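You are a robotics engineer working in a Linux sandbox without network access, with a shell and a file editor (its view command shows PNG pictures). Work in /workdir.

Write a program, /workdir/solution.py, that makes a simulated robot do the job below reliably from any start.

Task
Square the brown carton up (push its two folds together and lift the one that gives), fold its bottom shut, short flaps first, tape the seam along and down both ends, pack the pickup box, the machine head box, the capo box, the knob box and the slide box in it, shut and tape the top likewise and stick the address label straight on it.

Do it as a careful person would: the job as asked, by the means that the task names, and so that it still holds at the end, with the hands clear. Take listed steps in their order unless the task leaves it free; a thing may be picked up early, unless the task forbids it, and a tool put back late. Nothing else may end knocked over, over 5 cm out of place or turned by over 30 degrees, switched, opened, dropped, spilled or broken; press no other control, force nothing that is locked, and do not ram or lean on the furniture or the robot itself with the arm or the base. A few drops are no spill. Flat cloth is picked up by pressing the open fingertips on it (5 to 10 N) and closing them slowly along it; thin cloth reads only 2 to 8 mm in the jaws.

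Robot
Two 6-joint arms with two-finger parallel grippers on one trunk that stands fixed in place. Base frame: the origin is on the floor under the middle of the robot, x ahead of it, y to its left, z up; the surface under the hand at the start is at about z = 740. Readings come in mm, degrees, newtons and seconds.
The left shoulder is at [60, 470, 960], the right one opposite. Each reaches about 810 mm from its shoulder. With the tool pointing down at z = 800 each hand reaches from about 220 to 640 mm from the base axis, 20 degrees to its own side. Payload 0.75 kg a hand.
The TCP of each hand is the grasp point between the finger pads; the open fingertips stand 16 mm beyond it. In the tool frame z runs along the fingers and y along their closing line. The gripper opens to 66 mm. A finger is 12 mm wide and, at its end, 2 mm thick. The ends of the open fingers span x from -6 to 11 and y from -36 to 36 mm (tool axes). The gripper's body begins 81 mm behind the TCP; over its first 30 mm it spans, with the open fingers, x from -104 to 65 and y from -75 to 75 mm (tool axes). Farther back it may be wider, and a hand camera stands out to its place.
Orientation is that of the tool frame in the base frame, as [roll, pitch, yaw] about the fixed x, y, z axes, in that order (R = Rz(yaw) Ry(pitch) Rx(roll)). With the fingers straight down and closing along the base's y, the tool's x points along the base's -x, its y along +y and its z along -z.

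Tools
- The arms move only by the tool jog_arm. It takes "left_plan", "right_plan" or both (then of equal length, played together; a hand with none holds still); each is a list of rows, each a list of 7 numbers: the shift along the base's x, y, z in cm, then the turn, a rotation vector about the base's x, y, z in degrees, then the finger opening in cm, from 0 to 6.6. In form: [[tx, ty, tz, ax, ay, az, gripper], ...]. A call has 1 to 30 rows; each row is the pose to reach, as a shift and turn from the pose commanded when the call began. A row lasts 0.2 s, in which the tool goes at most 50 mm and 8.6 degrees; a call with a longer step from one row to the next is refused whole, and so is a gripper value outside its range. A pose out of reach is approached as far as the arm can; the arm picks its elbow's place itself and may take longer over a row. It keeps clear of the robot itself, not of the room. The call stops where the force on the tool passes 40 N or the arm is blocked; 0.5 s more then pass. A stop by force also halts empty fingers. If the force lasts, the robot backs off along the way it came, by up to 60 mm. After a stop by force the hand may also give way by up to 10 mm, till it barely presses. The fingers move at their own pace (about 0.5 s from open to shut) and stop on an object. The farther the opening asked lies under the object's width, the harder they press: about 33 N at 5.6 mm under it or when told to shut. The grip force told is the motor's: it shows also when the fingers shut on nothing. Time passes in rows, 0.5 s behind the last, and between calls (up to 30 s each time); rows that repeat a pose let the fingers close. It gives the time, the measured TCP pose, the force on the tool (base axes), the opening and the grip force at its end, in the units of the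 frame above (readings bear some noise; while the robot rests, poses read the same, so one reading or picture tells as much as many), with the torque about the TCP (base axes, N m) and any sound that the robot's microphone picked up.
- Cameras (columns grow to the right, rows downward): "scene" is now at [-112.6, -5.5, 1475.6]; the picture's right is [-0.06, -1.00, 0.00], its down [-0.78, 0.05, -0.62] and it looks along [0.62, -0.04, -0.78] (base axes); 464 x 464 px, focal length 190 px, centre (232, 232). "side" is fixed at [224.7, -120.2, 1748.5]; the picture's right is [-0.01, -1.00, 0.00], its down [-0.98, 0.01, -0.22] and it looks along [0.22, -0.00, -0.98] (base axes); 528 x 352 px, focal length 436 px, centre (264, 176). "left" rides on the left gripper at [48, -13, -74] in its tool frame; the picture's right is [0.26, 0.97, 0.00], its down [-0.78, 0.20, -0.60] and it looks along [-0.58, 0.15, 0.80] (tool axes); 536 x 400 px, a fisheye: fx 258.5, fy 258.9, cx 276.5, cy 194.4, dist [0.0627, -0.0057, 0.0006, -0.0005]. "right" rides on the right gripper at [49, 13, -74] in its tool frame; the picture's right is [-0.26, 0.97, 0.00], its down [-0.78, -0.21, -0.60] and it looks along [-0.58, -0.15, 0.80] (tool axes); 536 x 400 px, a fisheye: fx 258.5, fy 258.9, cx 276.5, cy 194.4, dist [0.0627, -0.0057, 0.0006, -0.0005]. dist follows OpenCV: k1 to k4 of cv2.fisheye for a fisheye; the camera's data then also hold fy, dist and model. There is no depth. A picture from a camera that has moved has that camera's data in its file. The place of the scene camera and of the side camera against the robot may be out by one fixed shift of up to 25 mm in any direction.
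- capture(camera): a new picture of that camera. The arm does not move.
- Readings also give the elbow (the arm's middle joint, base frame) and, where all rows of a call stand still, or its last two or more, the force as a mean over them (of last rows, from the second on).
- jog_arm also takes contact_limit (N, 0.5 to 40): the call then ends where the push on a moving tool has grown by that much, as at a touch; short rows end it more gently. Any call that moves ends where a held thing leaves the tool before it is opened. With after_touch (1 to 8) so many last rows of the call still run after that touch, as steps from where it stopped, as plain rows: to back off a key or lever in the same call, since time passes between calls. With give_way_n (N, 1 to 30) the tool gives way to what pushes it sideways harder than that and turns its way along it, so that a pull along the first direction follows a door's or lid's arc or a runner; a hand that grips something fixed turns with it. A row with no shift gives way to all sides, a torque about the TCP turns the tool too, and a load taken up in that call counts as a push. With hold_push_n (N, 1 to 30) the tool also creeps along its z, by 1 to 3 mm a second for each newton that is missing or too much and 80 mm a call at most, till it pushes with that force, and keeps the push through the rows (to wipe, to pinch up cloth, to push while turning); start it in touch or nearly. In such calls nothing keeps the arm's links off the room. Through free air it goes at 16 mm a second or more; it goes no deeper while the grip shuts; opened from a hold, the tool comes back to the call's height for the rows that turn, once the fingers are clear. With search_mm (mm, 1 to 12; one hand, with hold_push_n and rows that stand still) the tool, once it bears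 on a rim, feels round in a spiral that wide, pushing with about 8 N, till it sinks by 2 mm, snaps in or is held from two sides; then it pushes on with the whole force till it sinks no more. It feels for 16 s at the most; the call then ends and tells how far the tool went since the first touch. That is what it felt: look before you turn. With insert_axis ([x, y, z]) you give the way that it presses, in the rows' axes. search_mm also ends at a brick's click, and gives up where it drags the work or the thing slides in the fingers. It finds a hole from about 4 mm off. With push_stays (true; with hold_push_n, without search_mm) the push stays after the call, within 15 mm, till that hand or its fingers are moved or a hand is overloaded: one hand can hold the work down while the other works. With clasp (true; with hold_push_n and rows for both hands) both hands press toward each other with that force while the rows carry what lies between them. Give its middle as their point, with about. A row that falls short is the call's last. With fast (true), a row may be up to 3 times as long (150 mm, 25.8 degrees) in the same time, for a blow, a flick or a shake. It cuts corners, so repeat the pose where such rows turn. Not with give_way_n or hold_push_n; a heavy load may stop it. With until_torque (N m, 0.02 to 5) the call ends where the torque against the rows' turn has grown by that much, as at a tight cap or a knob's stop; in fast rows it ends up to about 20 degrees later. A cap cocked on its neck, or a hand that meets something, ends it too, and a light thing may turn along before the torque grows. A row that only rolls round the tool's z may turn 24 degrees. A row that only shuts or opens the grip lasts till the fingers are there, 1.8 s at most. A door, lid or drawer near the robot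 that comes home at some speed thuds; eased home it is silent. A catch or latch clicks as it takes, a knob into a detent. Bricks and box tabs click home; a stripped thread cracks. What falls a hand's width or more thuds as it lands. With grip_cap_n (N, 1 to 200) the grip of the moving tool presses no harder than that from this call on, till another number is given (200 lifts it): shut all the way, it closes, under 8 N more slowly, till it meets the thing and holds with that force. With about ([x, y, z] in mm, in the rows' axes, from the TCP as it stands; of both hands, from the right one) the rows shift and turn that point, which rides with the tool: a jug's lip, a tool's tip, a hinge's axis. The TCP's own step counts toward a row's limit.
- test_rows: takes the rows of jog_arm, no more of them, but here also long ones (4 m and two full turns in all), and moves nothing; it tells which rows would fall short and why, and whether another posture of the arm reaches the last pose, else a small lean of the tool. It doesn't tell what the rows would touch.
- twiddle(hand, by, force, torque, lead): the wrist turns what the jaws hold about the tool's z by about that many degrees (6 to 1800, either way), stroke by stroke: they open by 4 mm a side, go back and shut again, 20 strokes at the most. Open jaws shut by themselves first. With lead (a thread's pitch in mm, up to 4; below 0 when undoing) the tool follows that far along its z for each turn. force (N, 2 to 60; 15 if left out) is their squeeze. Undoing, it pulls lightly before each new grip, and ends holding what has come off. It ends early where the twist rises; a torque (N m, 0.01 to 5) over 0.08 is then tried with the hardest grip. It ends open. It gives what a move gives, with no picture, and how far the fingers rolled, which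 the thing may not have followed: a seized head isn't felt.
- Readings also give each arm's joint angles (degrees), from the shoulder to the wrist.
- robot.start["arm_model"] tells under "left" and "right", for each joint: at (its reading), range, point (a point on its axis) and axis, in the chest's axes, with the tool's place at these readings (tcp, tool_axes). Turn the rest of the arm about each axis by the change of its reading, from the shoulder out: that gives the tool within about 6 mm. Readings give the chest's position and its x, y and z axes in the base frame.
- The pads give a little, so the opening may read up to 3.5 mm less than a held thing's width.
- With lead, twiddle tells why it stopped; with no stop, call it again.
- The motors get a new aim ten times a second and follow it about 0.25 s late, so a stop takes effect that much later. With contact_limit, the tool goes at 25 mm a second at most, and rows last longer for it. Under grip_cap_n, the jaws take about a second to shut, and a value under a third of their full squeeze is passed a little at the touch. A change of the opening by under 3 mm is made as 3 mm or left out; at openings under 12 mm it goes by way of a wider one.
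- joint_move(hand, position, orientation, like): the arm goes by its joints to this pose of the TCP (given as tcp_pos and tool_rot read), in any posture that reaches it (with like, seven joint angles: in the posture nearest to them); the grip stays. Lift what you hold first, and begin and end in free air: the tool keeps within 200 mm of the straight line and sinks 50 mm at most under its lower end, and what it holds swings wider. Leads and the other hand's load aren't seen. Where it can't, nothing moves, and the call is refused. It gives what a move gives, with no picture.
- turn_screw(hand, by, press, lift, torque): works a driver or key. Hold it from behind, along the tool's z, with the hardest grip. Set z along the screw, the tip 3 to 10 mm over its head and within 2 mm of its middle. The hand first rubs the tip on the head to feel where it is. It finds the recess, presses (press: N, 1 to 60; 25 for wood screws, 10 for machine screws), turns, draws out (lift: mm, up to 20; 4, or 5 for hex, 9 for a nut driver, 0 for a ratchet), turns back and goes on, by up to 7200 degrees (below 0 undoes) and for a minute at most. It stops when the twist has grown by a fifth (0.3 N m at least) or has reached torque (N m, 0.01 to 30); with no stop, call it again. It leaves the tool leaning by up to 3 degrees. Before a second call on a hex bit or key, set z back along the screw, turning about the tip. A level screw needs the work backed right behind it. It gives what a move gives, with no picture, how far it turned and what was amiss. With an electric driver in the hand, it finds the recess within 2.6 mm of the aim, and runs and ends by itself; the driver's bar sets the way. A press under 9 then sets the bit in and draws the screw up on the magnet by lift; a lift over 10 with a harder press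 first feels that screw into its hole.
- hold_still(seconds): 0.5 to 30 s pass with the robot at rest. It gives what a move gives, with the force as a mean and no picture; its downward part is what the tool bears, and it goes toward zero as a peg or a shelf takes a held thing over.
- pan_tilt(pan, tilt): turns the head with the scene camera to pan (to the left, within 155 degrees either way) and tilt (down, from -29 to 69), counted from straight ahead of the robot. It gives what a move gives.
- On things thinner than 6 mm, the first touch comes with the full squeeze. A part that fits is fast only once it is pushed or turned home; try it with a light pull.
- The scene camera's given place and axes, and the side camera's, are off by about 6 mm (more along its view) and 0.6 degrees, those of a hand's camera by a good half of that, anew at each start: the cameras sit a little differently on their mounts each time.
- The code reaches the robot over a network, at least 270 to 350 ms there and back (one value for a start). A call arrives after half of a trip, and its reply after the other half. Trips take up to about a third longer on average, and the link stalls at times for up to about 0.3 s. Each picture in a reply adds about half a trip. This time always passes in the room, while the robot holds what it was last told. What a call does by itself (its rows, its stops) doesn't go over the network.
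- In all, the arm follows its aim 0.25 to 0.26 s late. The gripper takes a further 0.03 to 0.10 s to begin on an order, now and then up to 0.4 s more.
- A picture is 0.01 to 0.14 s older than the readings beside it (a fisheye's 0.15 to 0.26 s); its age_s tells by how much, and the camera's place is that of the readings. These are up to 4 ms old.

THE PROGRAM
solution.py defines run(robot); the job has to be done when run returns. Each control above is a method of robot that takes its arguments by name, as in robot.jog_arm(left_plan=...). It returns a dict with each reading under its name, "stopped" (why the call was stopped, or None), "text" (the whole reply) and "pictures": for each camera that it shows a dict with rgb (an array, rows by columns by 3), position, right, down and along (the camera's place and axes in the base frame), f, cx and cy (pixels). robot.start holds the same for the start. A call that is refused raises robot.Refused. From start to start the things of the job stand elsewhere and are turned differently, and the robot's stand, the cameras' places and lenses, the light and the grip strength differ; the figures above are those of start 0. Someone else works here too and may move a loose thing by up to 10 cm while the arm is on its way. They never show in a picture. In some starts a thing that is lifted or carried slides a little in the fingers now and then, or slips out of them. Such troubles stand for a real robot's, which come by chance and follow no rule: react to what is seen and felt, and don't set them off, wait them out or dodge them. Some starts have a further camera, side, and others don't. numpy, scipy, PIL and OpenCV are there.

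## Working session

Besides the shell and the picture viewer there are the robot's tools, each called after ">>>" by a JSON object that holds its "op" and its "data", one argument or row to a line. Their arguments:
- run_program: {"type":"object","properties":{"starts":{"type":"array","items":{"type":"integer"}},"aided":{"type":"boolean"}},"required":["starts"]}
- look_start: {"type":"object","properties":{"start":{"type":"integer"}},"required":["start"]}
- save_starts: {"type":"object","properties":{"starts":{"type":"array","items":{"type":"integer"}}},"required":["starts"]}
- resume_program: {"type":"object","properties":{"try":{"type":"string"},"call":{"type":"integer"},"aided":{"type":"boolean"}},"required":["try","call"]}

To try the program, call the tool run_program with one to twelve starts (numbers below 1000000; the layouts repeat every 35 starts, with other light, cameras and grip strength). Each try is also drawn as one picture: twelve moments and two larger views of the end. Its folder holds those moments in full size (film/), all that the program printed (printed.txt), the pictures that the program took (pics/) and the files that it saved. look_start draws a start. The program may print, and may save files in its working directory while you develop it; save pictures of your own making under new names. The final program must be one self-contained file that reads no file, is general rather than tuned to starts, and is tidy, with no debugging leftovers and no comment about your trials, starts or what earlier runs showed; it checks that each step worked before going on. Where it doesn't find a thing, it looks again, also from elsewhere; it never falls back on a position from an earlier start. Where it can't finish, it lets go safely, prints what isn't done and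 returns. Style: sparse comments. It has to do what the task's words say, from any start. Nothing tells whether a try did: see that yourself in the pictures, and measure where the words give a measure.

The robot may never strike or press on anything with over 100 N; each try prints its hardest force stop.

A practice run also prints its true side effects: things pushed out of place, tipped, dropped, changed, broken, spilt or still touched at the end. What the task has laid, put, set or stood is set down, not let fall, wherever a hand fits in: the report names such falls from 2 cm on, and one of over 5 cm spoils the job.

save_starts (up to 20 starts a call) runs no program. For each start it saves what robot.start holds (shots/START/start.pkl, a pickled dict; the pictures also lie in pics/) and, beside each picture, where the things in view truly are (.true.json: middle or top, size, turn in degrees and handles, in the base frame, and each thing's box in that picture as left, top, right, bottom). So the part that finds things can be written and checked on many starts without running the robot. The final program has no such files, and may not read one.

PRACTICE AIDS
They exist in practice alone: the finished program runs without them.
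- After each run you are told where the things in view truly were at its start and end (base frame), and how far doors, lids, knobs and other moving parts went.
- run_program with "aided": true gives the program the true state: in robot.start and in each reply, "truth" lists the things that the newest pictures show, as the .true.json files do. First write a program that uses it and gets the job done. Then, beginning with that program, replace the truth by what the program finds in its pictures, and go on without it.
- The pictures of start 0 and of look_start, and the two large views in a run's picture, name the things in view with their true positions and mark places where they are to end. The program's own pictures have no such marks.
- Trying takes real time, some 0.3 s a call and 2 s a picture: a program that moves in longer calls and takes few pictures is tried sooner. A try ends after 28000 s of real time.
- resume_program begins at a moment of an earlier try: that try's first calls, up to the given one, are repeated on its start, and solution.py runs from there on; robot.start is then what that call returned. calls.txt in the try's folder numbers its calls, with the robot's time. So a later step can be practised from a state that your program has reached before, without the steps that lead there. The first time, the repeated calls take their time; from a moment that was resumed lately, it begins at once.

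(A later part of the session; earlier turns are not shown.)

```bash
cd /workdir/dev; cat eyes.py
```

```text
# ---------------------------------------------------------------- finding the things

CARTON_VOTES, FINGER_VOTES = votes([BROWN], (BARE, PALE)), votes([DARK, HIDDEN], range(DARK))
LABEL_VOTES, GUN_VOTES = votes([PALE], (BARE, DARK, BROWN, ORANGE)), votes([RED, ORANGE])
BOX_KINDS = dict(zip(BOXES, (DARK, RED, BLUE, YELLOW, GREEN)))
# The looks of things: their parts as (faces, votes).
FLAT = [(Carton(Pose((-WIDE, 0, 0)), skew=2).skin(), CARTON_VOTES)]
GUN = [(np.vstack([drum(ROLL, 53.6, 49), cuboid((129, 20, 30)) + V(-90, -18, -1)]), GUN_VOTES)]
STICKER = [(cuboid(LABEL)[:1], LABEL_VOTES)]
DISPENSER = STICKER + [(cuboid(FEEDER) + V(26, 0, -FEEDER[2] / 2), votes([DARK]))]
FINGERTIP = np.array([(-1.5, 0, 16), (8.7, 0.2, 16), (14.8, 15.5, -16), (-12.2, 2.7, -16)])
GRID = np.dstack(np.meshgrid(np.arange(150.0, 900, 5), np.arange(-950.0, 700, 5), [0.0], indexing="ij"))
CAMERAS = ("scene", "side", "left", "right")
# How far the cameras' mounts, and the arms' joints and feet, may be off.
ERRORS = np.r_[[12, 12, 12, .5, .5, .5] * 2, [1.5, 1.5, 1.5, .25, .25, .25] * 2, [.8, .8, .8, 2.5, 2.5, 2.5, 4, 4, 4] * 2]


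def slid(pose, x):
    return pose @ place(x[0], x[1], 0, x[2])


def posed(pose, parts):
    return [(pose @ faces, vote) for faces, vote in parts]


def box_looks(name, size, behind=(BARE,)):
    return [(cuboid(size), votes([BOX_KINDS[name]], behind))]


def both_fingers(points, opening):
    return np.array([(points + EY * opening / 2) * V(1, side, 1) for side in (1, -1)])


def cells(points):
    return (points[..., 1::-1] - GRID[0, 0, 1::-1]) / 5


def charted(chart, points):
    return sample(chart.astype(np.uint8), cells(points)) > 0


def patch(points):
    """The convex part of the map that some points span."""
    return cv2.fillPoly(np.zeros(GRID.shape[:2], np.uint8), [cv2.convexHull(np.round(cells(points)).astype(np.int32))], 1) > 0


def tally(views, vote, z):
    """A map of the table: the mean vote of the views on each point at a height."""
    total, count = 0.0, 0.5
    for view in views:
        kind = sample(view.kind + 1, view.project(GRID + EZ * z))
        total = total + np.r_[0, vote][kind]
        count = count + ((kind > 0) & (kind != HIDDEN + 1))
    return total / count


def empty(views, points):
    """Which points some view looks through to the bare table."""
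    bare = lambda view: cv2.erode((view.kind == BARE).astype(np.uint8), np.ones((3, 3)))
    return sum(sample(bare(view), view.project(points)) for view in views) > len(views) // 12


def peaks(chart, size, among):
    """The places on a map that stand out as blobs of a size, the clearest first."""
    chart = ndimage.gaussian_filter(chart, size / 25) - ndimage.gaussian_filter(np.maximum(chart, 0), size / 7)
    tops = among & (chart == ndimage.maximum_filter(chart, int(size / 8)))
    return GRID[tops][np.argsort(-chart[tops])]


class Match:
    """Where a thing was found, and how much of its outline the pictures bear out and belie."""

    def __init__(self, thing, met, missed):
        self.thing, self.met, self.missed = thing, met, missed
        self.score, self.share = met - missed, met / (met + missed + 1)


def best(matches):
    return max(matches, key=lambda match: match.score, default=Match(None, 0, 0))


def locate(parts, guesses, views, reaches=(16, 9, 5, 3, 3)):
    """The best match of a thing that rests on something, from some first guesses."""
    def match(guess, reaches):
        x, met, missed = fit(lambda x: posed(slid(guess, x), parts), V(25, 25, 15), views, reaches)
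        return Match(slid(guess, x), met, missed)
    if len(guesses) > 1:
        cover = lambda guess: sum(view.cover(*part) for view in views for part in posed(guess, parts))
        guesses = sorted(guesses, key=cover, reverse=True)[:max(2, len(guesses) // 3)]
        guesses = [best(match(guess, reaches[:-1]) for guess in guesses).thing]
    return match(guesses[0], reaches)


def in_hand(parts, tool, hold, views):
    """How a held thing has settled between the fingers: the tool in its frame."""
    moved = lambda x: hold @ Pose(x[:3], turn(x[3:])).inv()
    x, met, missed = fit(lambda x: posed(tool @ moved(x).inv(), parts), V(8, 1, 8, 1.5, 8, 1.5), views, (16, 9, 5, 3, 3))
    return Match(moved(x), met, missed)


def varied(carton, x):
    return Carton(slid(carton.frame, x), carton.standing, np.clip(carton.skew + x[3], 1, 130), carton.flaps + x[4:], carton.floored)


def leeway(carton):
    """How far the carton's place, skew and flaps may differ from what is expected."""
    return V(20, 20, 8, 1e-3 if carton.floored else 5, *[12 if carton.skew > 60 else 1e-3] * 4)


def match_carton(carton, views):
    x, met, missed = fit(lambda x: [(varied(carton, x).skin(), CARTON_VOTES)], leeway(carton), views, (16, 10, 6, 4, 3, 3))
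    return Match(varied(carton, x), met, missed)


def brown_covered(carton, views):
    skin = carton.skin()
    return sum(view.cover(skin, CARTON_VOTES) / (np.count_nonzero(view.kind == BROWN) + 3000) for view in views)


def grope_for_carton(carton, views):
    """A first guess at a carton that is far from what was expected."""
    merit = lambda x: brown_covered(varied(carton, x), views) - np.abs(x).sum() / 5000
    x, steps = np.zeros(8), np.diag([30, 30, 8, 12, 15, 15, 15, 15])
    for span in (4, 4, 3, 2):
        for k in range(8):
            if leeway(varied(carton, x))[k] > 1:
                tries = [x + steps[k] * n for n in range(-2 * span, 2 * span + 1) if k > 2 or abs(n) <= span]
                x = max((y for y in tries if np.all(np.abs(carton.flaps + y[4:] - 30) < 75)), key=merit, default=x)
        steps = steps * 0.7
    return varied(carton, x)


class Eyes:
    def __init__(self, rig):
        self.rig, self.room, self.arms = rig, rig.room, {arm.name: arm for arm in rig.arms}
        pictures = rig.robot.start["pictures"]
        self.tints = {name: table_tint(picture["rgb"]) for name, picture in pictures.items()}
        self.fixed = [name for name in CAMERAS[:2] if name in pictures]
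        self.lens = {name: arm.raw.inv() @ V(*pictures[name]["position"]) for name, arm in self.arms.items()}
        self.mounts, self.errors = {name: Pose() for name in CAMERAS}, np.zeros(len(ERRORS))
        self.nominal = dict(self.mounts)
        self.boxes, self.sizes = {}, dict(BOXES)
        self.carton = self.last_seen = self.label = self.gun = self.top = self.free = None
        self.aside = np.zeros(3)

    # -- cameras

    def see(self, *names):
        views = []
        for name in names or (*self.fixed, *self.arms):
            view = View(name, self.rig.robot.capture(camera=name)["pictures"][name], self.tints[name])
            fingers, arm = (), self.arms.get(name)
            if arm:
                view.q, view.opening, view.tool = arm.q_now, arm.width, arm.raw
                fingers = arm.now @ both_fingers(FINGER, arm.width)
            self.seat(view)
            view.hide(np.vstack([other.balls(other.q_now)[:11 if other is arm else None] for other in self.rig.arms]), fingers)
            if self.top is not None:
                self.hide_floor(view)
            views.append(view)
        return views

    def hide_floor(self, view):
        ground = view.ground()
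        view.kind[(view.kind == BROWN) & (ground[..., 0] < 420) & ~charted(self.top, ground)] = HIDDEN

    def seat(self, view):
        view.pose = view.given @ self.mounts[view.name]
        if view.name in self.arms:
            arm = self.arms[view.name]
            view.pose = arm.true(view.q) @ arm.fk(view.q).inv() @ view.pose

    def facing(self, arm, eye, target, roll):
        """The tool pose that puts a hand's camera at a point, with the target clear of the fingers."""
        sight = Pose(self.lens[arm.name], axes(V(-0.3, 0.08 * arm.side, 0.95), x=EX))
        return Pose(eye, axes(target - eye, x=-EZ) @ Rz(roll)) @ sight.inv()

    def aim(self, arm, target, eyes):
        rolls = (0, 30, -30, 60, -60, 90, -90, 135, -135, 180)
        self.rig.begin(arm, [[[self.facing(arm, eye, target, roll)]] for eye in eyes for roll in rolls], 66)

    def stand_back(self, *arms):
        for arm in arms or self.rig.arms:
            eye = (V(340, 240, 1090) if arm.side > 0 else V(330, -560, 1130)) + self.aside
            if np.linalg.norm(arm.aim @ self.lens[arm.name] - eye) > 45 or arm.grip < 66:
                self.aim(arm, WORK.p + EZ * 90, [eye, eye + V(-30, 30 * arm.side, 20)])

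    def lost(self, name):
        """The next look will be from elsewhere."""
        self.aside = Rz(self.rig.dice.uniform(0, 360)) @ V(70, 0, 0)
        return Mishap(f"the {name} isn't to be seen")

    # -- the survey

    def survey(self):
        """Find the things, the errors of the arms and cameras, and the free room."""
        self.room.update(low=(Pose((500, 0, 760)), (600, 2000, 200)), tall=(Pose((850, 0, 870)), (440, 2000, 280)))
        self.stand_back()
        for _ in range(3):
            views = self.see()
            self.find_table(views[:len(self.fixed)])
            flat = self.search(FLAT, TABLE, 260, views[:len(self.fixed)], range(-120, 60, 30), reaches=(12, 8, 5, 3)).thing
            for arm in self.rig.arms:
                far = V(470, 170, TABLE) if arm.side > 0 else V(520, -560, TABLE)
                near, between, last = (flat.p + (far - flat.p) * share for share in (0.1, 0.5, 0.9))
                views += self.tour(arm, [near, between if arm.side > 0 else (flat.p + V(450, 100, TABLE)) / 2, last])
                self.stand_back(arm)
            if self.take_stock(views, flat):
                del self.room["low"], self.room["tall"]
                return
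        raise Trouble("not all things of the job are to be seen")

    def tour(self, arm, targets):
        """Pictures from a hand in many postures."""
        low, high = (V(200, -40, 990), V(500, 380, 1130)) if arm.side > 0 else (V(200, -620, 990), V(520, -60, 1130))
        other, dice, views = self.rig.other(arm), self.rig.dice, []
        for _ in range(400):
            eye, target = dice.uniform(low, high), targets[len(views) % len(targets)]
            if len(views) < 9 and np.linalg.norm(eye - target) < 480:
                pose = self.facing(arm, eye, target, 100 * len(views) + dice.uniform(-40, 40))
                cost, _, path = self.rig.choose(arm, [[[pose]]], (), other.balls(other.q))
                if cost < 8:
                    self.rig.travel(arm, path[0], 66)
                    views += self.see(arm.name)
        return views

    def find_table(self, views):
        bare = ndimage.binary_opening(tally(views, votes([BARE], ()), TABLE) > 0.3, iterations=2)
        patches = ndimage.label(bare)[0]
        large = bare & (np.bincount(patches.ravel())[patches] > 300)
        if not large.any():
            raise Trouble("the table isn't to be seen")
        self.top = patch(GRID[large])

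    def search(self, parts, z, size, views, yaws, anchor=np.zeros(3), among=True, count=1, reaches=(16, 9, 5, 3, 3)):
        """Look for a thing all over the table. Its first part has a blob of some size at the anchor."""
        spots = peaks(tally(views, parts[0][1], z + anchor[2]), size, self.top & among)[:count]
        return best(locate(parts, [place(*spot[:2], z, yaw) @ Pose(-anchor * V(1, 1, 0)) for yaw in yaws], views, reaches)
                    for spot in spots)

    def find_mount(self, views):
        """Where a hand's camera sits against its fingertips."""
        views = [copy(view) for view in views]

        def model(x):
            for view in views:
                view.pose = view.tool.inv() @ view.given @ Pose(x[:3], turn(x[3:]))
            return [(both_fingers(FINGERTIP, views[0].opening), FINGER_VOTES)]
        x = fit(model, V(5, 5, 5, .15, .15, .15), views, (9, 5, 3, 2, 1))[0]
        return Pose(x[:3], turn(x[3:]))

    def calibrate(self, views, things, reaches):
        """Fit the errors of the cameras and arms together with the places of some things, each a (pose, parts)."""
        def model(x):
            for name, k in zip(CAMERAS, range(0, 24, 6)):
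                self.mounts[name] = self.nominal[name] @ Pose(x[k:k + 3], turn(x[k + 3:k + 6]))
            for arm, k in zip(self.rig.arms, (24, 33)):
                arm.offset, arm.shift = x[k:k + 6], x[k + 6:k + 9]
            for view in views:
                self.seat(view)
            return sum((posed(slid(pose, x[42 + 3 * k:]), parts) for k, (pose, parts) in enumerate(things)), [])
        x, met, missed = fit(model, np.r_[ERRORS, [20, 20, 5] * len(things)], views, reaches,
                             np.r_[self.errors, [0, 0, 0] * len(things)])
        self.errors = x[:42]
        return Match([slid(thing[0], x[42 + 3 * k:]) for k, thing in enumerate(things)], met, missed)

    def take_stock(self, views, flat):
        for name in self.arms:
            self.nominal[name] = self.find_mount([view for view in views if view.name == name][::2])
        for attempt in range(6):
            self.errors = ERRORS * self.rig.dice.normal(size=len(ERRORS)) * min(attempt, 0.8)
            match = self.calibrate(views, [(flat, FLAT)], (70, 50, 35, 20, 12, 8, 4))
            if match.share > 0.87:
                break
        else:
            return False
        flat, = match.thing
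        self.find_table(views)
        self.carton = self.last_seen = Carton(flat @ Pose((-WIDE, 0, 0)), skew=2)
        self.expect()
        found = [self.search_gun(views), self.search_label(views)]
        if min(match.share for match in found) < 0.5:
            return False
        self.put_gun(found[0].thing)
        self.put_label(found[1].thing)
        found += [self.search_box(name, BOXES[name], views) for name in BOXES]
        if min(match.share for match in found) < 0.5:
            return False
        looks = [FLAT, GUN, STICKER] + [box_looks(name, size) for name, size in BOXES.items()]
        whole = self.calibrate(views, list(zip([flat] + [match.thing for match in found], looks)), (10, 5, 3, 3))
        flat, gun, label, *boxes = whole.thing
        self.expect(frame=flat @ Pose((-WIDE, 0, 0)))
        self.put_gun(gun)
        self.put_label(label)
        for name, box in zip(BOXES, boxes):
            self.put_box(name, box)
        log('stock', round(whole.share, 2), [(round(m.met), round(m.missed)) for m in found])
        if whole.share > 0.75:
            self.map_clutter(views)
        return whole.share > 0.75

    def map_clutter(self, views):
        """All that isn't seen to be empty, and is none of the job's things, is to be kept off."""
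        top = ndimage.binary_erosion(self.top, iterations=3)
        self.free = top & (empty(views, GRID + EZ * TABLE) | self.under(("carton", "gun", "feeder", *BOXES), 24))
        solid, points = ndimage.binary_opening(top & ~self.free)[::2, ::2], [np.zeros((1, 3))]
        for height in range(5, 280, 10):
            level = GRID[::2, ::2] + EZ * (TABLE + height)
            solid = solid & ~empty(views, level)
            points.append(level[ndimage.binary_opening(solid, np.ones((2, 2)))])
        self.room.clutter = cKDTree(np.vstack(points))

    def under(self, names, margin):
        """The part of the map that some of the room's blocks stand on."""
        return np.any([np.all(np.abs(pose.inv() @ GRID)[..., :2] < np.divide(size, 2)[:2] + margin, axis=2)
                       for name, (pose, size) in self.room.items() if name.startswith(names)], axis=0)

    def besides(self, *names):
        return ~self.under(names, 5) & (ndimage.binary_erosion(self.top, iterations=3) if self.free is None else self.free)

    # -- the gun and the label

    def put_gun(self, gun):
        self.gun = gun
        self.room.update({"gun": (gun @ Pose(ROLL), (108, 108, 58)), "gun handle": (gun @ Pose((0, -35, 0)), (310, 58, 40))})

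    def search_gun(self, views):
        return self.search(GUN, TABLE + 29, 110, views, range(0, 360, 30), ROLL + EZ * 20, self.besides("feeder"), 3)

    def look_at_gun(self):
        views = self.see(*self.fixed, "right")
        match = locate(GUN, [self.gun], views)
        if match.share < 0.7:
            match = best([match, self.search_gun(views)])
        check('gun', match)
        if match.share < 0.55:
            raise self.lost("tape gun")
        self.put_gun(match.thing)
        return self.gun

    def gun_in_hand(self, arm, hold):
        match = in_hand(GUN, arm.now, hold, self.see())
        check('gun', Match(arm.now @ match.thing.inv(), match.met, match.missed), hold.gap(match.thing))
        return match.thing if match.share > 0.5 else hold

    def put_label(self, label):
        self.label = label
        self.room["feeder"] = (label @ Pose((14, 0, -37)), (142, 120, 76))

    def search_label(self, views):
        match = self.search(DISPENSER, TABLE + FEEDER[2], 90, views, range(-90, 91, 30), among=self.besides("gun"), count=6)
        return locate(STICKER, [match.thing], views, (5, 3, 3)) if match.thing else match

    def look_at_label(self):
        views = self.see(*self.fixed, "left")
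        match = locate(STICKER, [self.label], views)
        if match.share < 0.6:
            match = best([match, self.search_label(views)])
        check('label', match)
        if match.share < 0.5:
            raise self.lost("label")
        self.put_label(match.thing)
        return self.label

    # -- the boxes

    def put_box(self, name, box):
        self.boxes[name] = place(*box.p[:2], TABLE + self.sizes[name][2] / 2, box.yaw)
        self.room[name] = (self.boxes[name], self.sizes[name])

    def search_box(self, name, size, views):
        return self.search(box_looks(name, size), TABLE + size[2] / 2, BOXES[name][0], views, range(0, 180, 30), EZ * size[2] / 4,
                           self.besides("feeder", "gun"), 20 if BOX_KINDS[name] == DARK else 3)

    def find_box(self, name, views):
        """False where a box is neither where it was nor elsewhere on the table, on any of its sides."""
        size = self.sizes[name]
        match = locate(box_looks(name, size), [self.boxes[name]], views)
        if match.missed > 0.4 * match.met + 3:
            for order in ([0, 1, 2], [0, 2, 1], [1, 2, 0]):
                other = self.search_box(name, BOXES[name][order], views)
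                if other.share > 0.6 and other.score > max(4, 1.15 * match.score):
                    match, size = other, BOXES[name][order]
        check(name, match, size)
        if match.share > 0.55 and match.met > 4:
            self.sizes[name] = size
            self.put_box(name, match.thing)
        return match.share > 0.55 or match.missed < 3

    def look_at_boxes(self, views=None):
        views = views or self.see()
        for name in list(self.boxes):
            if not self.find_box(name, views) and not self.hunt(name):
                raise self.lost(name)

    def hunt(self, name):
        """Look for a box from both sides of the place where it was."""
        target = self.boxes[name].p
        self.stand_back()
        views = self.see()
        for arm in self.rig.arms:
            eyes = [target + unit(arm.shoulder - target) * V(far, far, 0) + EZ * 330 for far in (100, 180, 260, 340)]
            with suppress(Mishap):
                self.aim(arm, target, eyes)
                views += self.see(arm.name)
            self.stand_back(arm)
        return self.find_box(name, views)

    def look_at_box(self, name, arm):
        return self.boxes[name] if self.find_box(name, self.see(*self.fixed, arm.name)) else None

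    def box_in_hand(self, name, arm, hold):
        match = in_hand(box_looks(name, self.sizes[name], (BARE, BROWN)), arm.now, hold, self.see(*self.fixed, arm.name))
        check(name, Match(arm.now @ match.thing.inv(), match.met, match.missed), hold.gap(match.thing))
        return match.thing if match.share > 0.7 and match.met > 12 else hold

    # -- the carton

    def expect(self, **state):
        self.carton = Carton(**{**vars(self.carton), **state})
        self.room["carton"] = self.carton.block()

    def look_at_carton(self, views=None):
        views = views or self.see()
        match = match_carton(self.carton, views)
        for guess in (self.carton, self.last_seen):
            if match.share < 0.9:
                other = match_carton(grope_for_carton(guess, views), views)
                gain = brown_covered(other.thing, views) - brown_covered(match.thing, views)
                log('    alt', round(gain, 3), round(other.share, 2), round(match.share, 2))
                match = other if gain > 0.015 and other.share > match.share - 0.03 else match
        check('carton', match, views)
        if match.share < 0.6:
            raise self.lost("carton")
        self.carton = self.last_seen = match.thing
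        self.expect()
        return self.carton
```

```bash
cd /workdir/dev; sed -n 1,330p job.py
```

```text
# ---------------------------------------------------------------- the job

GUN_BALLS = np.array([(*ROLL, 62), (*ROLLER, 30), (90, -30, 0, 35), (-130, -18, 0, 20)], float)
ON_SIDE = Pose((0, HIGH / 2 - 64, WIDE + 2))
STACKS = (("machine head box", "capo box", "knob box"), ("pickup box", "slide box"))


class Job:
    def __init__(self, robot):
        self.rig = Rig(robot)
        self.left, self.right = self.rig.arms
        self.room, self.eyes = self.rig.room, Eyes(self.rig)
        self.hold = self.gun_home = self.work = self.lying = None
        self.packed, self.claims = {}, {}

    @property
    def carton(self):
        return self.eyes.carton

    def steps(self):
        return [("find the things", self.eyes.survey), ("make room", self.make_room), ("square the carton up", self.square),
                ("stand it bottom up", self.upend), ("fold the bottom shut", self.fold_shut), ("tape the bottom", self.tape),
                ("turn it on its side", self.turn_on_side), ("stand it upright", self.upend), ("spread the flaps", self.spread),
                ("pack the boxes", self.pack), ("fold the top shut", self.fold_shut), ("tape the top", self.tape),
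                ("stick the label on", self.label)]

    # -- small means

    def retry(self, action, times, failure):
        """Repeat an action till it tells that its aim is reached."""
        for attempt in range(times):
            try:
                if action(attempt):
                    return
            except Mishap as mishap:
                print("trying again:", mishap)
                log('MISHAP', mishap)
                self.draw_back()
        raise Trouble(failure)

    def draw_back(self):
        for arm in self.rig.arms:
            for way in (EZ * 70 - arm.aim.R[:, 2] * 40, EZ * 70, -arm.aim.R[:, 2] * 60):
                if arm.aim.p[2] < 1020 and arm.follow(dense([arm.aim, arm.aim + way])):
                    with suppress(Mishap):
                        self.rig.move({arm: arm.aim + way}, step=12)
                    break

    def together(self, ways, **options):
        """Both hands through their legs at once, whatever the legs' lengths."""
        count = max(map(len, ways.values()))
        self.rig.move({arm: [way[min(k, len(way) - 1)] for k in range(count)] for arm, way in ways.items()}, **options)

    def heard(self):
        return re.findall(r"rip|snap", " ".join(self.rig.sounds))

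    # -- the small boxes

    def outline(self, pose, size, ends=0.0, sides=0.0):
        """Points all over a box's top, with margins."""
        return pose @ np.array([(x * (size[0] / 2 + ends), y * (size[1] / 2 + sides), size[2] / 2 - 8)
                                for x in np.linspace(-1, 1, 5) for y in np.linspace(-1, 1, 4)])

    def spots(self, name, centre, claimed=False):
        """Free places for a box on the table, the nearest to a point first."""
        size, free = self.eyes.sizes[name], self.eyes.free & ~np.asarray(claimed)
        blocks = [block for other, block in self.room.items() if other not in ("table", "stand", name)]
        fingers = [(box, V(36, self.eyes.sizes[other][1] + 44, 80)) for other, box in self.eyes.boxes.items() if other != name]
        gaps, clear = gauge(blocks), gauge(blocks + fingers)
        grid = GRID[::3, ::3][ndimage.binary_erosion(free, iterations=5)[::3, ::3]] + EZ * (TABLE + size[2] / 2)
        grid = grid[(clear(dots(grid)) > size[1] / 2) & (grid[:, 0] < 620)]
        for point in sorted(grid, key=lambda p: np.linalg.norm(p[:2] - centre)):
            for spot in (place(*point, yaw) for yaw in range(0, 360, 30)):
                outline = self.outline(spot, size, 6, 6)
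                if (charted(free, outline[None]).all() and clear(dots(outline)).min() > 3
                        and gaps(dots(self.outline(spot, size, -20, 20))).min() > 3):
                    yield spot

    def reachable(self, arm, tool, name, limit=28, ignore=(), height=85):
        return bool(arm.postures(tool)) and self.rig.rate(arm, [tool + EZ * height, tool], ("table", name, *ignore))[0] < limit

    def pickable(self, name, arm, box=None, limit=28, packing=False):
        """The holds by which an arm can take a box, those with room for the fingers first."""
        box, size = box or self.eyes.boxes[name], self.eyes.sizes[name]
        gaps = self.room.gauge(("table", name))
        rooms = [(gaps(finger_balls(box @ hold, min(66, size[1] + 24))).min(), hold) for hold in box_holds(size, packing)]
        for room, hold in sorted(rooms, key=lambda pair: pair[0] < 3):
            if room > -4 and self.reachable(arm, box @ hold, name, limit):
                yield hold

    def pick(self, name, arm, hold):
        """Grip a box. False where it lies otherwise than was thought."""
        size, box, rig = self.eyes.sizes[name], self.eyes.boxes[name], self.rig
        rig.begin(arm, [[[box @ hold + EZ * 85, box @ hold]]], min(66, size[1] + 24), ("table", name))
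        for height, slack in ((32, 25), (0, 7)):
            rig.settle(arm)
            seen = self.eyes.look_at_box(name, arm)
            if seen is None or max(seen.gap(box)) > slack or np.any(self.eyes.sizes[name] != size):
                self.draw_back()
                return False
            box = seen
            rig.move({arm: box @ hold + EZ * height}, step=16 if height else 8)
        if DRY: globals()["HELD"] = size[1]
        if not size[1] - 7 < rig.fingers(arm, 0) < size[1] + 6:
            rig.fingers(arm, 66)
            raise Mishap(f"the {name} isn't gripped")
        note(self, 'gripped ' + name, arm)
        del self.room[name]
        middle = hold.inv() @ (V(-1, 0, 1)[:, None] * EX * (size[0] - size[1]) / 2)
        arm.bear(0.1, np.column_stack([middle, [size[1] * 0.65] * 3]))
        return True

    def set_down(self, name, arm, hold, goal, ignore=()):
        rig, tool = self.rig, goal() @ hold
        above = 968 - tool.p[2] if ignore else 70
        rig.begin(arm, [[[tool + EZ * above, tool + EZ * 20]]], None, ("table", *ignore))
        rig.settle(arm)
        hold = self.eyes.box_in_hand(name, arm, hold)
        tool = goal(arm) @ hold
        rig.move({arm: [tool + EZ * above, tool + EZ * 22]}, step=12)
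        rig.settle(arm)
        note(self, 'over', arm)
        rig.move({arm: tool - EZ * 2}, step=5)
        note(self, 'down', arm)
        if arm.now.p[2] > tool.p[2] + 14:
            raise Mishap(f"the {name} doesn't go down")
        self.eyes.put_box(name, arm.now @ hold.inv())
        arm.bear()
        rig.fingers(arm, min(66, self.eyes.sizes[name][1] + 16))
        with suppress(Mishap):
            rig.move({arm: tool + EZ * above}, step=15)

    def carry(self, name, arm, hold, goal, ignore=()):
        """Take a box and set it down where goal() tells, or else back where it was. Tells whether it got there."""
        if not self.pick(name, arm, hold):
            return False
        size, origin = self.eyes.sizes[name], self.eyes.boxes[name]
        for attempt in range(5):
            try:
                self.rig.move({arm: arm.aim + EZ * max(0, (845 if attempt == 0 else 968) - arm.aim.p[2])}, step=16)
                self.set_down(name, arm, hold, *((goal, ignore) if attempt < 3 else (lambda *_: origin,)))
                return attempt < 3
            except Mishap as mishap:
                log('CARRY', mishap, arm.width)
                if self.rig.fingers(arm, 0) < size[1] - 9:
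                    arm.bear()
                    self.eyes.put_box(name, arm.now @ hold.inv())
                    raise Mishap(f"the {name} has slipped out") from None
        raise Trouble(f"the {name} can't be set down")

    def relocate(self, name, centre, claimed=False, suits=None):
        """Move a box to a free place on the table with whichever arm can."""
        suits = suits or (lambda spot: any(self.pickable(name, self.left, spot, 16)))
        for arm in self.rig.arms:
            holds = list(islice(self.pickable(name, arm), 6))
            for spot in islice(self.spots(name, centre, claimed), 400) if holds else ():
                hold = next((hold for hold in holds if self.reachable(arm, spot @ hold, name, 22)), None)
                if hold and suits(spot):
                    log('relocate', name, arm.name, self.eyes.boxes[name].p, spot.p, spot.yaw)
                    self.eyes.stand_back(self.rig.other(arm))
                    self.carry(name, arm, hold, lambda *_: spot)
                    return True
        return False

    def rake(self, name):
        """Draw a box nearer that neither hand can take."""
        box, size, rig, ignore = self.eyes.boxes[name], self.eyes.sizes[name], self.rig, ("table", name)
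        for hook, arm in product((True, False), rig.arms):
            plan = rig.choose(arm, rake_plans(arm, box, size, hook), ignore)[1]
            if plan:
                self.eyes.stand_back(rig.other(arm))
                rig.begin(arm, [plan], 66, ignore)
                seen = self.eyes.look_at_box(name, arm)
                if seen and seen.gap(box)[0] < 12:
                    near, down, pull, leave = rig.begin(arm, rake_plans(arm, seen, size, hook), 0, ignore)
                    rig.move({arm: near[1]})
                    rig.settle(arm)
                    rig.move({arm: down + pull + leave}, step=6)
                    self.eyes.put_box(name, seen + (pull[0].p - down[0].p) * 0.7)
                return True
        return False

    def clear(self, views=None):
        """Bring the boxes off the parts of the table that are claimed, and within the left hand's reach."""
        claimed = np.any(list(self.claims.values()), axis=0)
        covered = lambda name: charted(claimed, self.outline(self.eyes.boxes[name], self.eyes.sizes[name])[None]).sum()

        def step(attempt):
            self.eyes.look_at_boxes(None if attempt else views)
            far = [name for name in self.eyes.boxes if "flat" in self.claims and not any(self.pickable(name, self.left))]
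            names = sorted((name for name in self.eyes.boxes if covered(name) or name in far), key=covered)
            log('in the way', names, [(n, self.eyes.boxes[n].p, round(self.eyes.boxes[n].yaw)) for n in far])
            return not (any(self.relocate(name, V(380, 260), claimed) for name in names)
                        or any(self.relocate(name, V(300, 20)) for name in far)
                        or any(self.rake(name) for name in far))
        self.retry(step, 24, "the boxes are in the carton's way")

    # -- making room

    def site(self, name, spots, sweep, tasks):
        """Claim the best of some places for a stage of the work. The places come as (cost, pose);
        sweep(pose) gives the points that the carton passes, tasks(pose) what the arms are to do."""
        ignore = ("table", "carton", *BOXES)
        gaps, best = self.room.gauge(ignore + ("stand",)), (np.inf, None, None)
        for cost, spot in sorted(spots, key=lambda pair: pair[0]):
            if cost >= best[0]:
                break
            shapes = [dots(sweep(spot))]
            gap = gaps(shapes[0]).min()
            cost += max(0, 30 - gap) + 5 * max(0, 14 - gap)
            for arm, plans in tasks(spot):
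                if cost < best[0]:
                    more, _, path = self.rig.choose(arm, plans, ignore)
                    cost += more
                    shapes += [np.vstack([arm.balls(q) for q in path])] if path else []
            best = min(best, (cost, spot, shapes), key=lambda b: b[0])
        if best[1] is None:
            raise Trouble("there is no room to work on the carton")
        log('site', name, round(best[0]), best[1].p, round(best[1].yaw), round(gaps(best[2][0]).min()))
        ring = np.array([Rz(a) @ EX for a in range(0, 360, 30)])
        low = [balls[balls[:, 2] - balls[:, 3] < TABLE + 52] for balls in best[2]]
        self.claims[name] = np.any([patch((balls[:, None, :3] + ring * (balls[:, None, 3:] + 20)).reshape(-1, 3))
                                    for balls in low if len(balls)], axis=0)
        return best[1]

    def lay_out(self):
        """Choose where the carton is to stand, to lie on its side and to be opened."""
        left, right, now = self.left, self.right, self.carton.frame
        near = lambda pose, xs, ys, turns: [(np.hypot(x, y) / 3 + abs(yaw), place(*(pose.p + V(x, y, 0)), pose.yaw + yaw))
                                            for x, y, yaw in product(xs, ys, turns)]

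        def standing(spot):
            low, high = spot + EZ * UPRIGHT, spot + EZ * BOTTOM_UP
            yield from ((left, short_flap_plans(rim)) for rim in (low, high))
            yield from ((left, near_flap_plans(low, -18)), (left, span_plans(low)), (left, steady_plans(low)))
            yield from ((right, far_flap_plans(low, -18)), (right, wedge_plans(low)))
            yield from ((arm, spread_plans(arm, low, 0)) for arm in (left, right))
        self.work = self.site("standing", near(WORK, (0, -12), (0, -15, -30), (0, -5)),
                              lambda spot: Carton(spot + EZ * UPRIGHT, True, 90, (0, 0, -30, -30), True).sweep([spot, spot]), standing)

        shut = Carton(self.work + EZ * BOTTOM_UP, True, 90, [90] * 4)
        upright, turning = self.work + EZ * UPRIGHT, lambda spot: (shut.frame - EZ * 64, spot @ ON_SIDE, 90)
        self.lying = self.site(
            "lying", near(place(452, -170, TABLE, -66), (0, -15, -30), (0, -15, -30, -45, -60), (0, 7, 14)),
            lambda spot: np.vstack([shut.sweep(clasp_way(*turning(spot))),
                                    Carton(spot, floored=True).sweep(upend_way(Carton(spot, floored=True), upright))]),
            lambda spot: [(arm, clasp_plans(arm, *turning(spot))) for arm in (left, right)]
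            + [(right, upend_plans(Carton(spot, floored=True), upright))])

        corners = cuboid((408, 264, 0))[0] + EX * WIDE
        moved = lambda spot: np.linalg.norm(spot @ corners - now @ corners, axis=1).mean()
        spots = [place(x, y, TABLE, yaw) for x in range(350, 451, 20) for y in range(-265, 21, 15)
                 for yaw in {np.clip(now.yaw, -100, -76), -96, -88, -76}]
        return self.site(
            "flat", [(0, now)] + [(4 + moved(spot) / 12, spot) for spot in spots],
            lambda spot: np.vstack([self.carton.sweep([now, spot])[288 * (spot is not now):],
                                    Carton(spot).sweep(upend_way(Carton(spot), shut.frame))]),
            lambda spot: [(left, stop_plans(spot)), (right, prise_plans(spot, 44)), (left, crease_plans(spot)),
                          (right, upend_plans(Carton(spot, skew=86), shut.frame))])

    def make_room(self):
        self.eyes.look_at_carton()
        goal = self.lay_out()
        self.clear()

        def step(attempt):
            now = self.find_carton().frame
            gap, twist = now.gap(goal)
            if gap < 12 + 3 * attempt and twist < 5 + attempt:
                return True
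            self.drag(now, goal, twist > 4 + attempt)
        self.retry(step, 7, "the flat carton doesn't slide")

    def drag(self, start, goal, turning):
        rig, ignore = self.rig, ("table", "carton")
        goal = start.toward(goal, min(1, 35 / max(start.gap(goal)[1], 1)))
        plans = {self.left: drag_plans(self.left, start, goal, -70), self.right: drag_plans(self.right, start, goal, 190)}
        if not turning or any(rig.choose(arm, plans[arm], ignore)[1] is None for arm in plans):
            middle = V(WIDE, 0, 0)
            goal = start + (goal @ middle - start @ middle)
            plans = {self.right: drag_plans(self.right, start, goal, WIDE)}
        legs = {arm: rig.begin(arm, plans[arm], 40, ignore) for arm in plans}
        for k, step in enumerate((20, 5, 8, 12)):
            rig.move({arm: legs[arm][k] for arm in legs}, step=step)
            note(self, f'drag{k}', *legs)
        self.eyes.expect(frame=goal)

    # -- squaring up

    def square(self):
        def step(attempt):
            skew = self.find_carton().skew
            if skew > 78:
                return True
            self.prise(attempt) if skew < 22 else self.crease()
        self.retry(step, 8, "the carton doesn't square up")

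    def set_stop(self, plans, grip):
        """The left hand's stop and the right hand's start, both from a close look."""
        rig, ignore = self.rig, ("table", "carton")
        for first in (True, False):
            frame = self.carton.frame
            stop = rig.begin(self.left, stop_plans(frame), 0, ignore)
            legs = rig.begin(self.right, plans(frame), grip, ignore)
            rig.settle(*rig.arms)
            if first and self.eyes.look_at_carton().frame.gap(frame)[0] < 1.5:
                break
        rig.move({self.left: stop[0][1], self.right: legs[0][1]}, step=12)
        rig.settle(*rig.arms)
        return stop, legs

    def prise(self, attempt):
        rig, left, right = self.rig, self.left, self.right
        stop, (_, touch, lift, swing, leave) = self.set_stop(lambda frame: prise_plans(frame, 44 + 4 * min(attempt, 3)), 66)
        rig.move({left: stop[1], right: touch}, step=4)
        note(self, 'touch', left, right)
        rig.move({right: lift}, step=4)
        note(self, 'lifted', left, right)
        if (right.now.p - right.aim.p) @ self.carton.frame.R[:, 0] < 30:
            self.together({left: stop[2], right: swing}, step=8)
            note(self, 'swung', left, right)
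            self.carton.skew = 42.0
        else:
            leave = lift[::-1] + [touch[0] + EZ * 10]
        rig.move({right: leave}, step=10)
        rig.move({left: [stop[3][0], stop[0][0]], right: [right.aim + EZ * 15, right.aim + EZ * 60]}, step=12)

    def crease(self):
```

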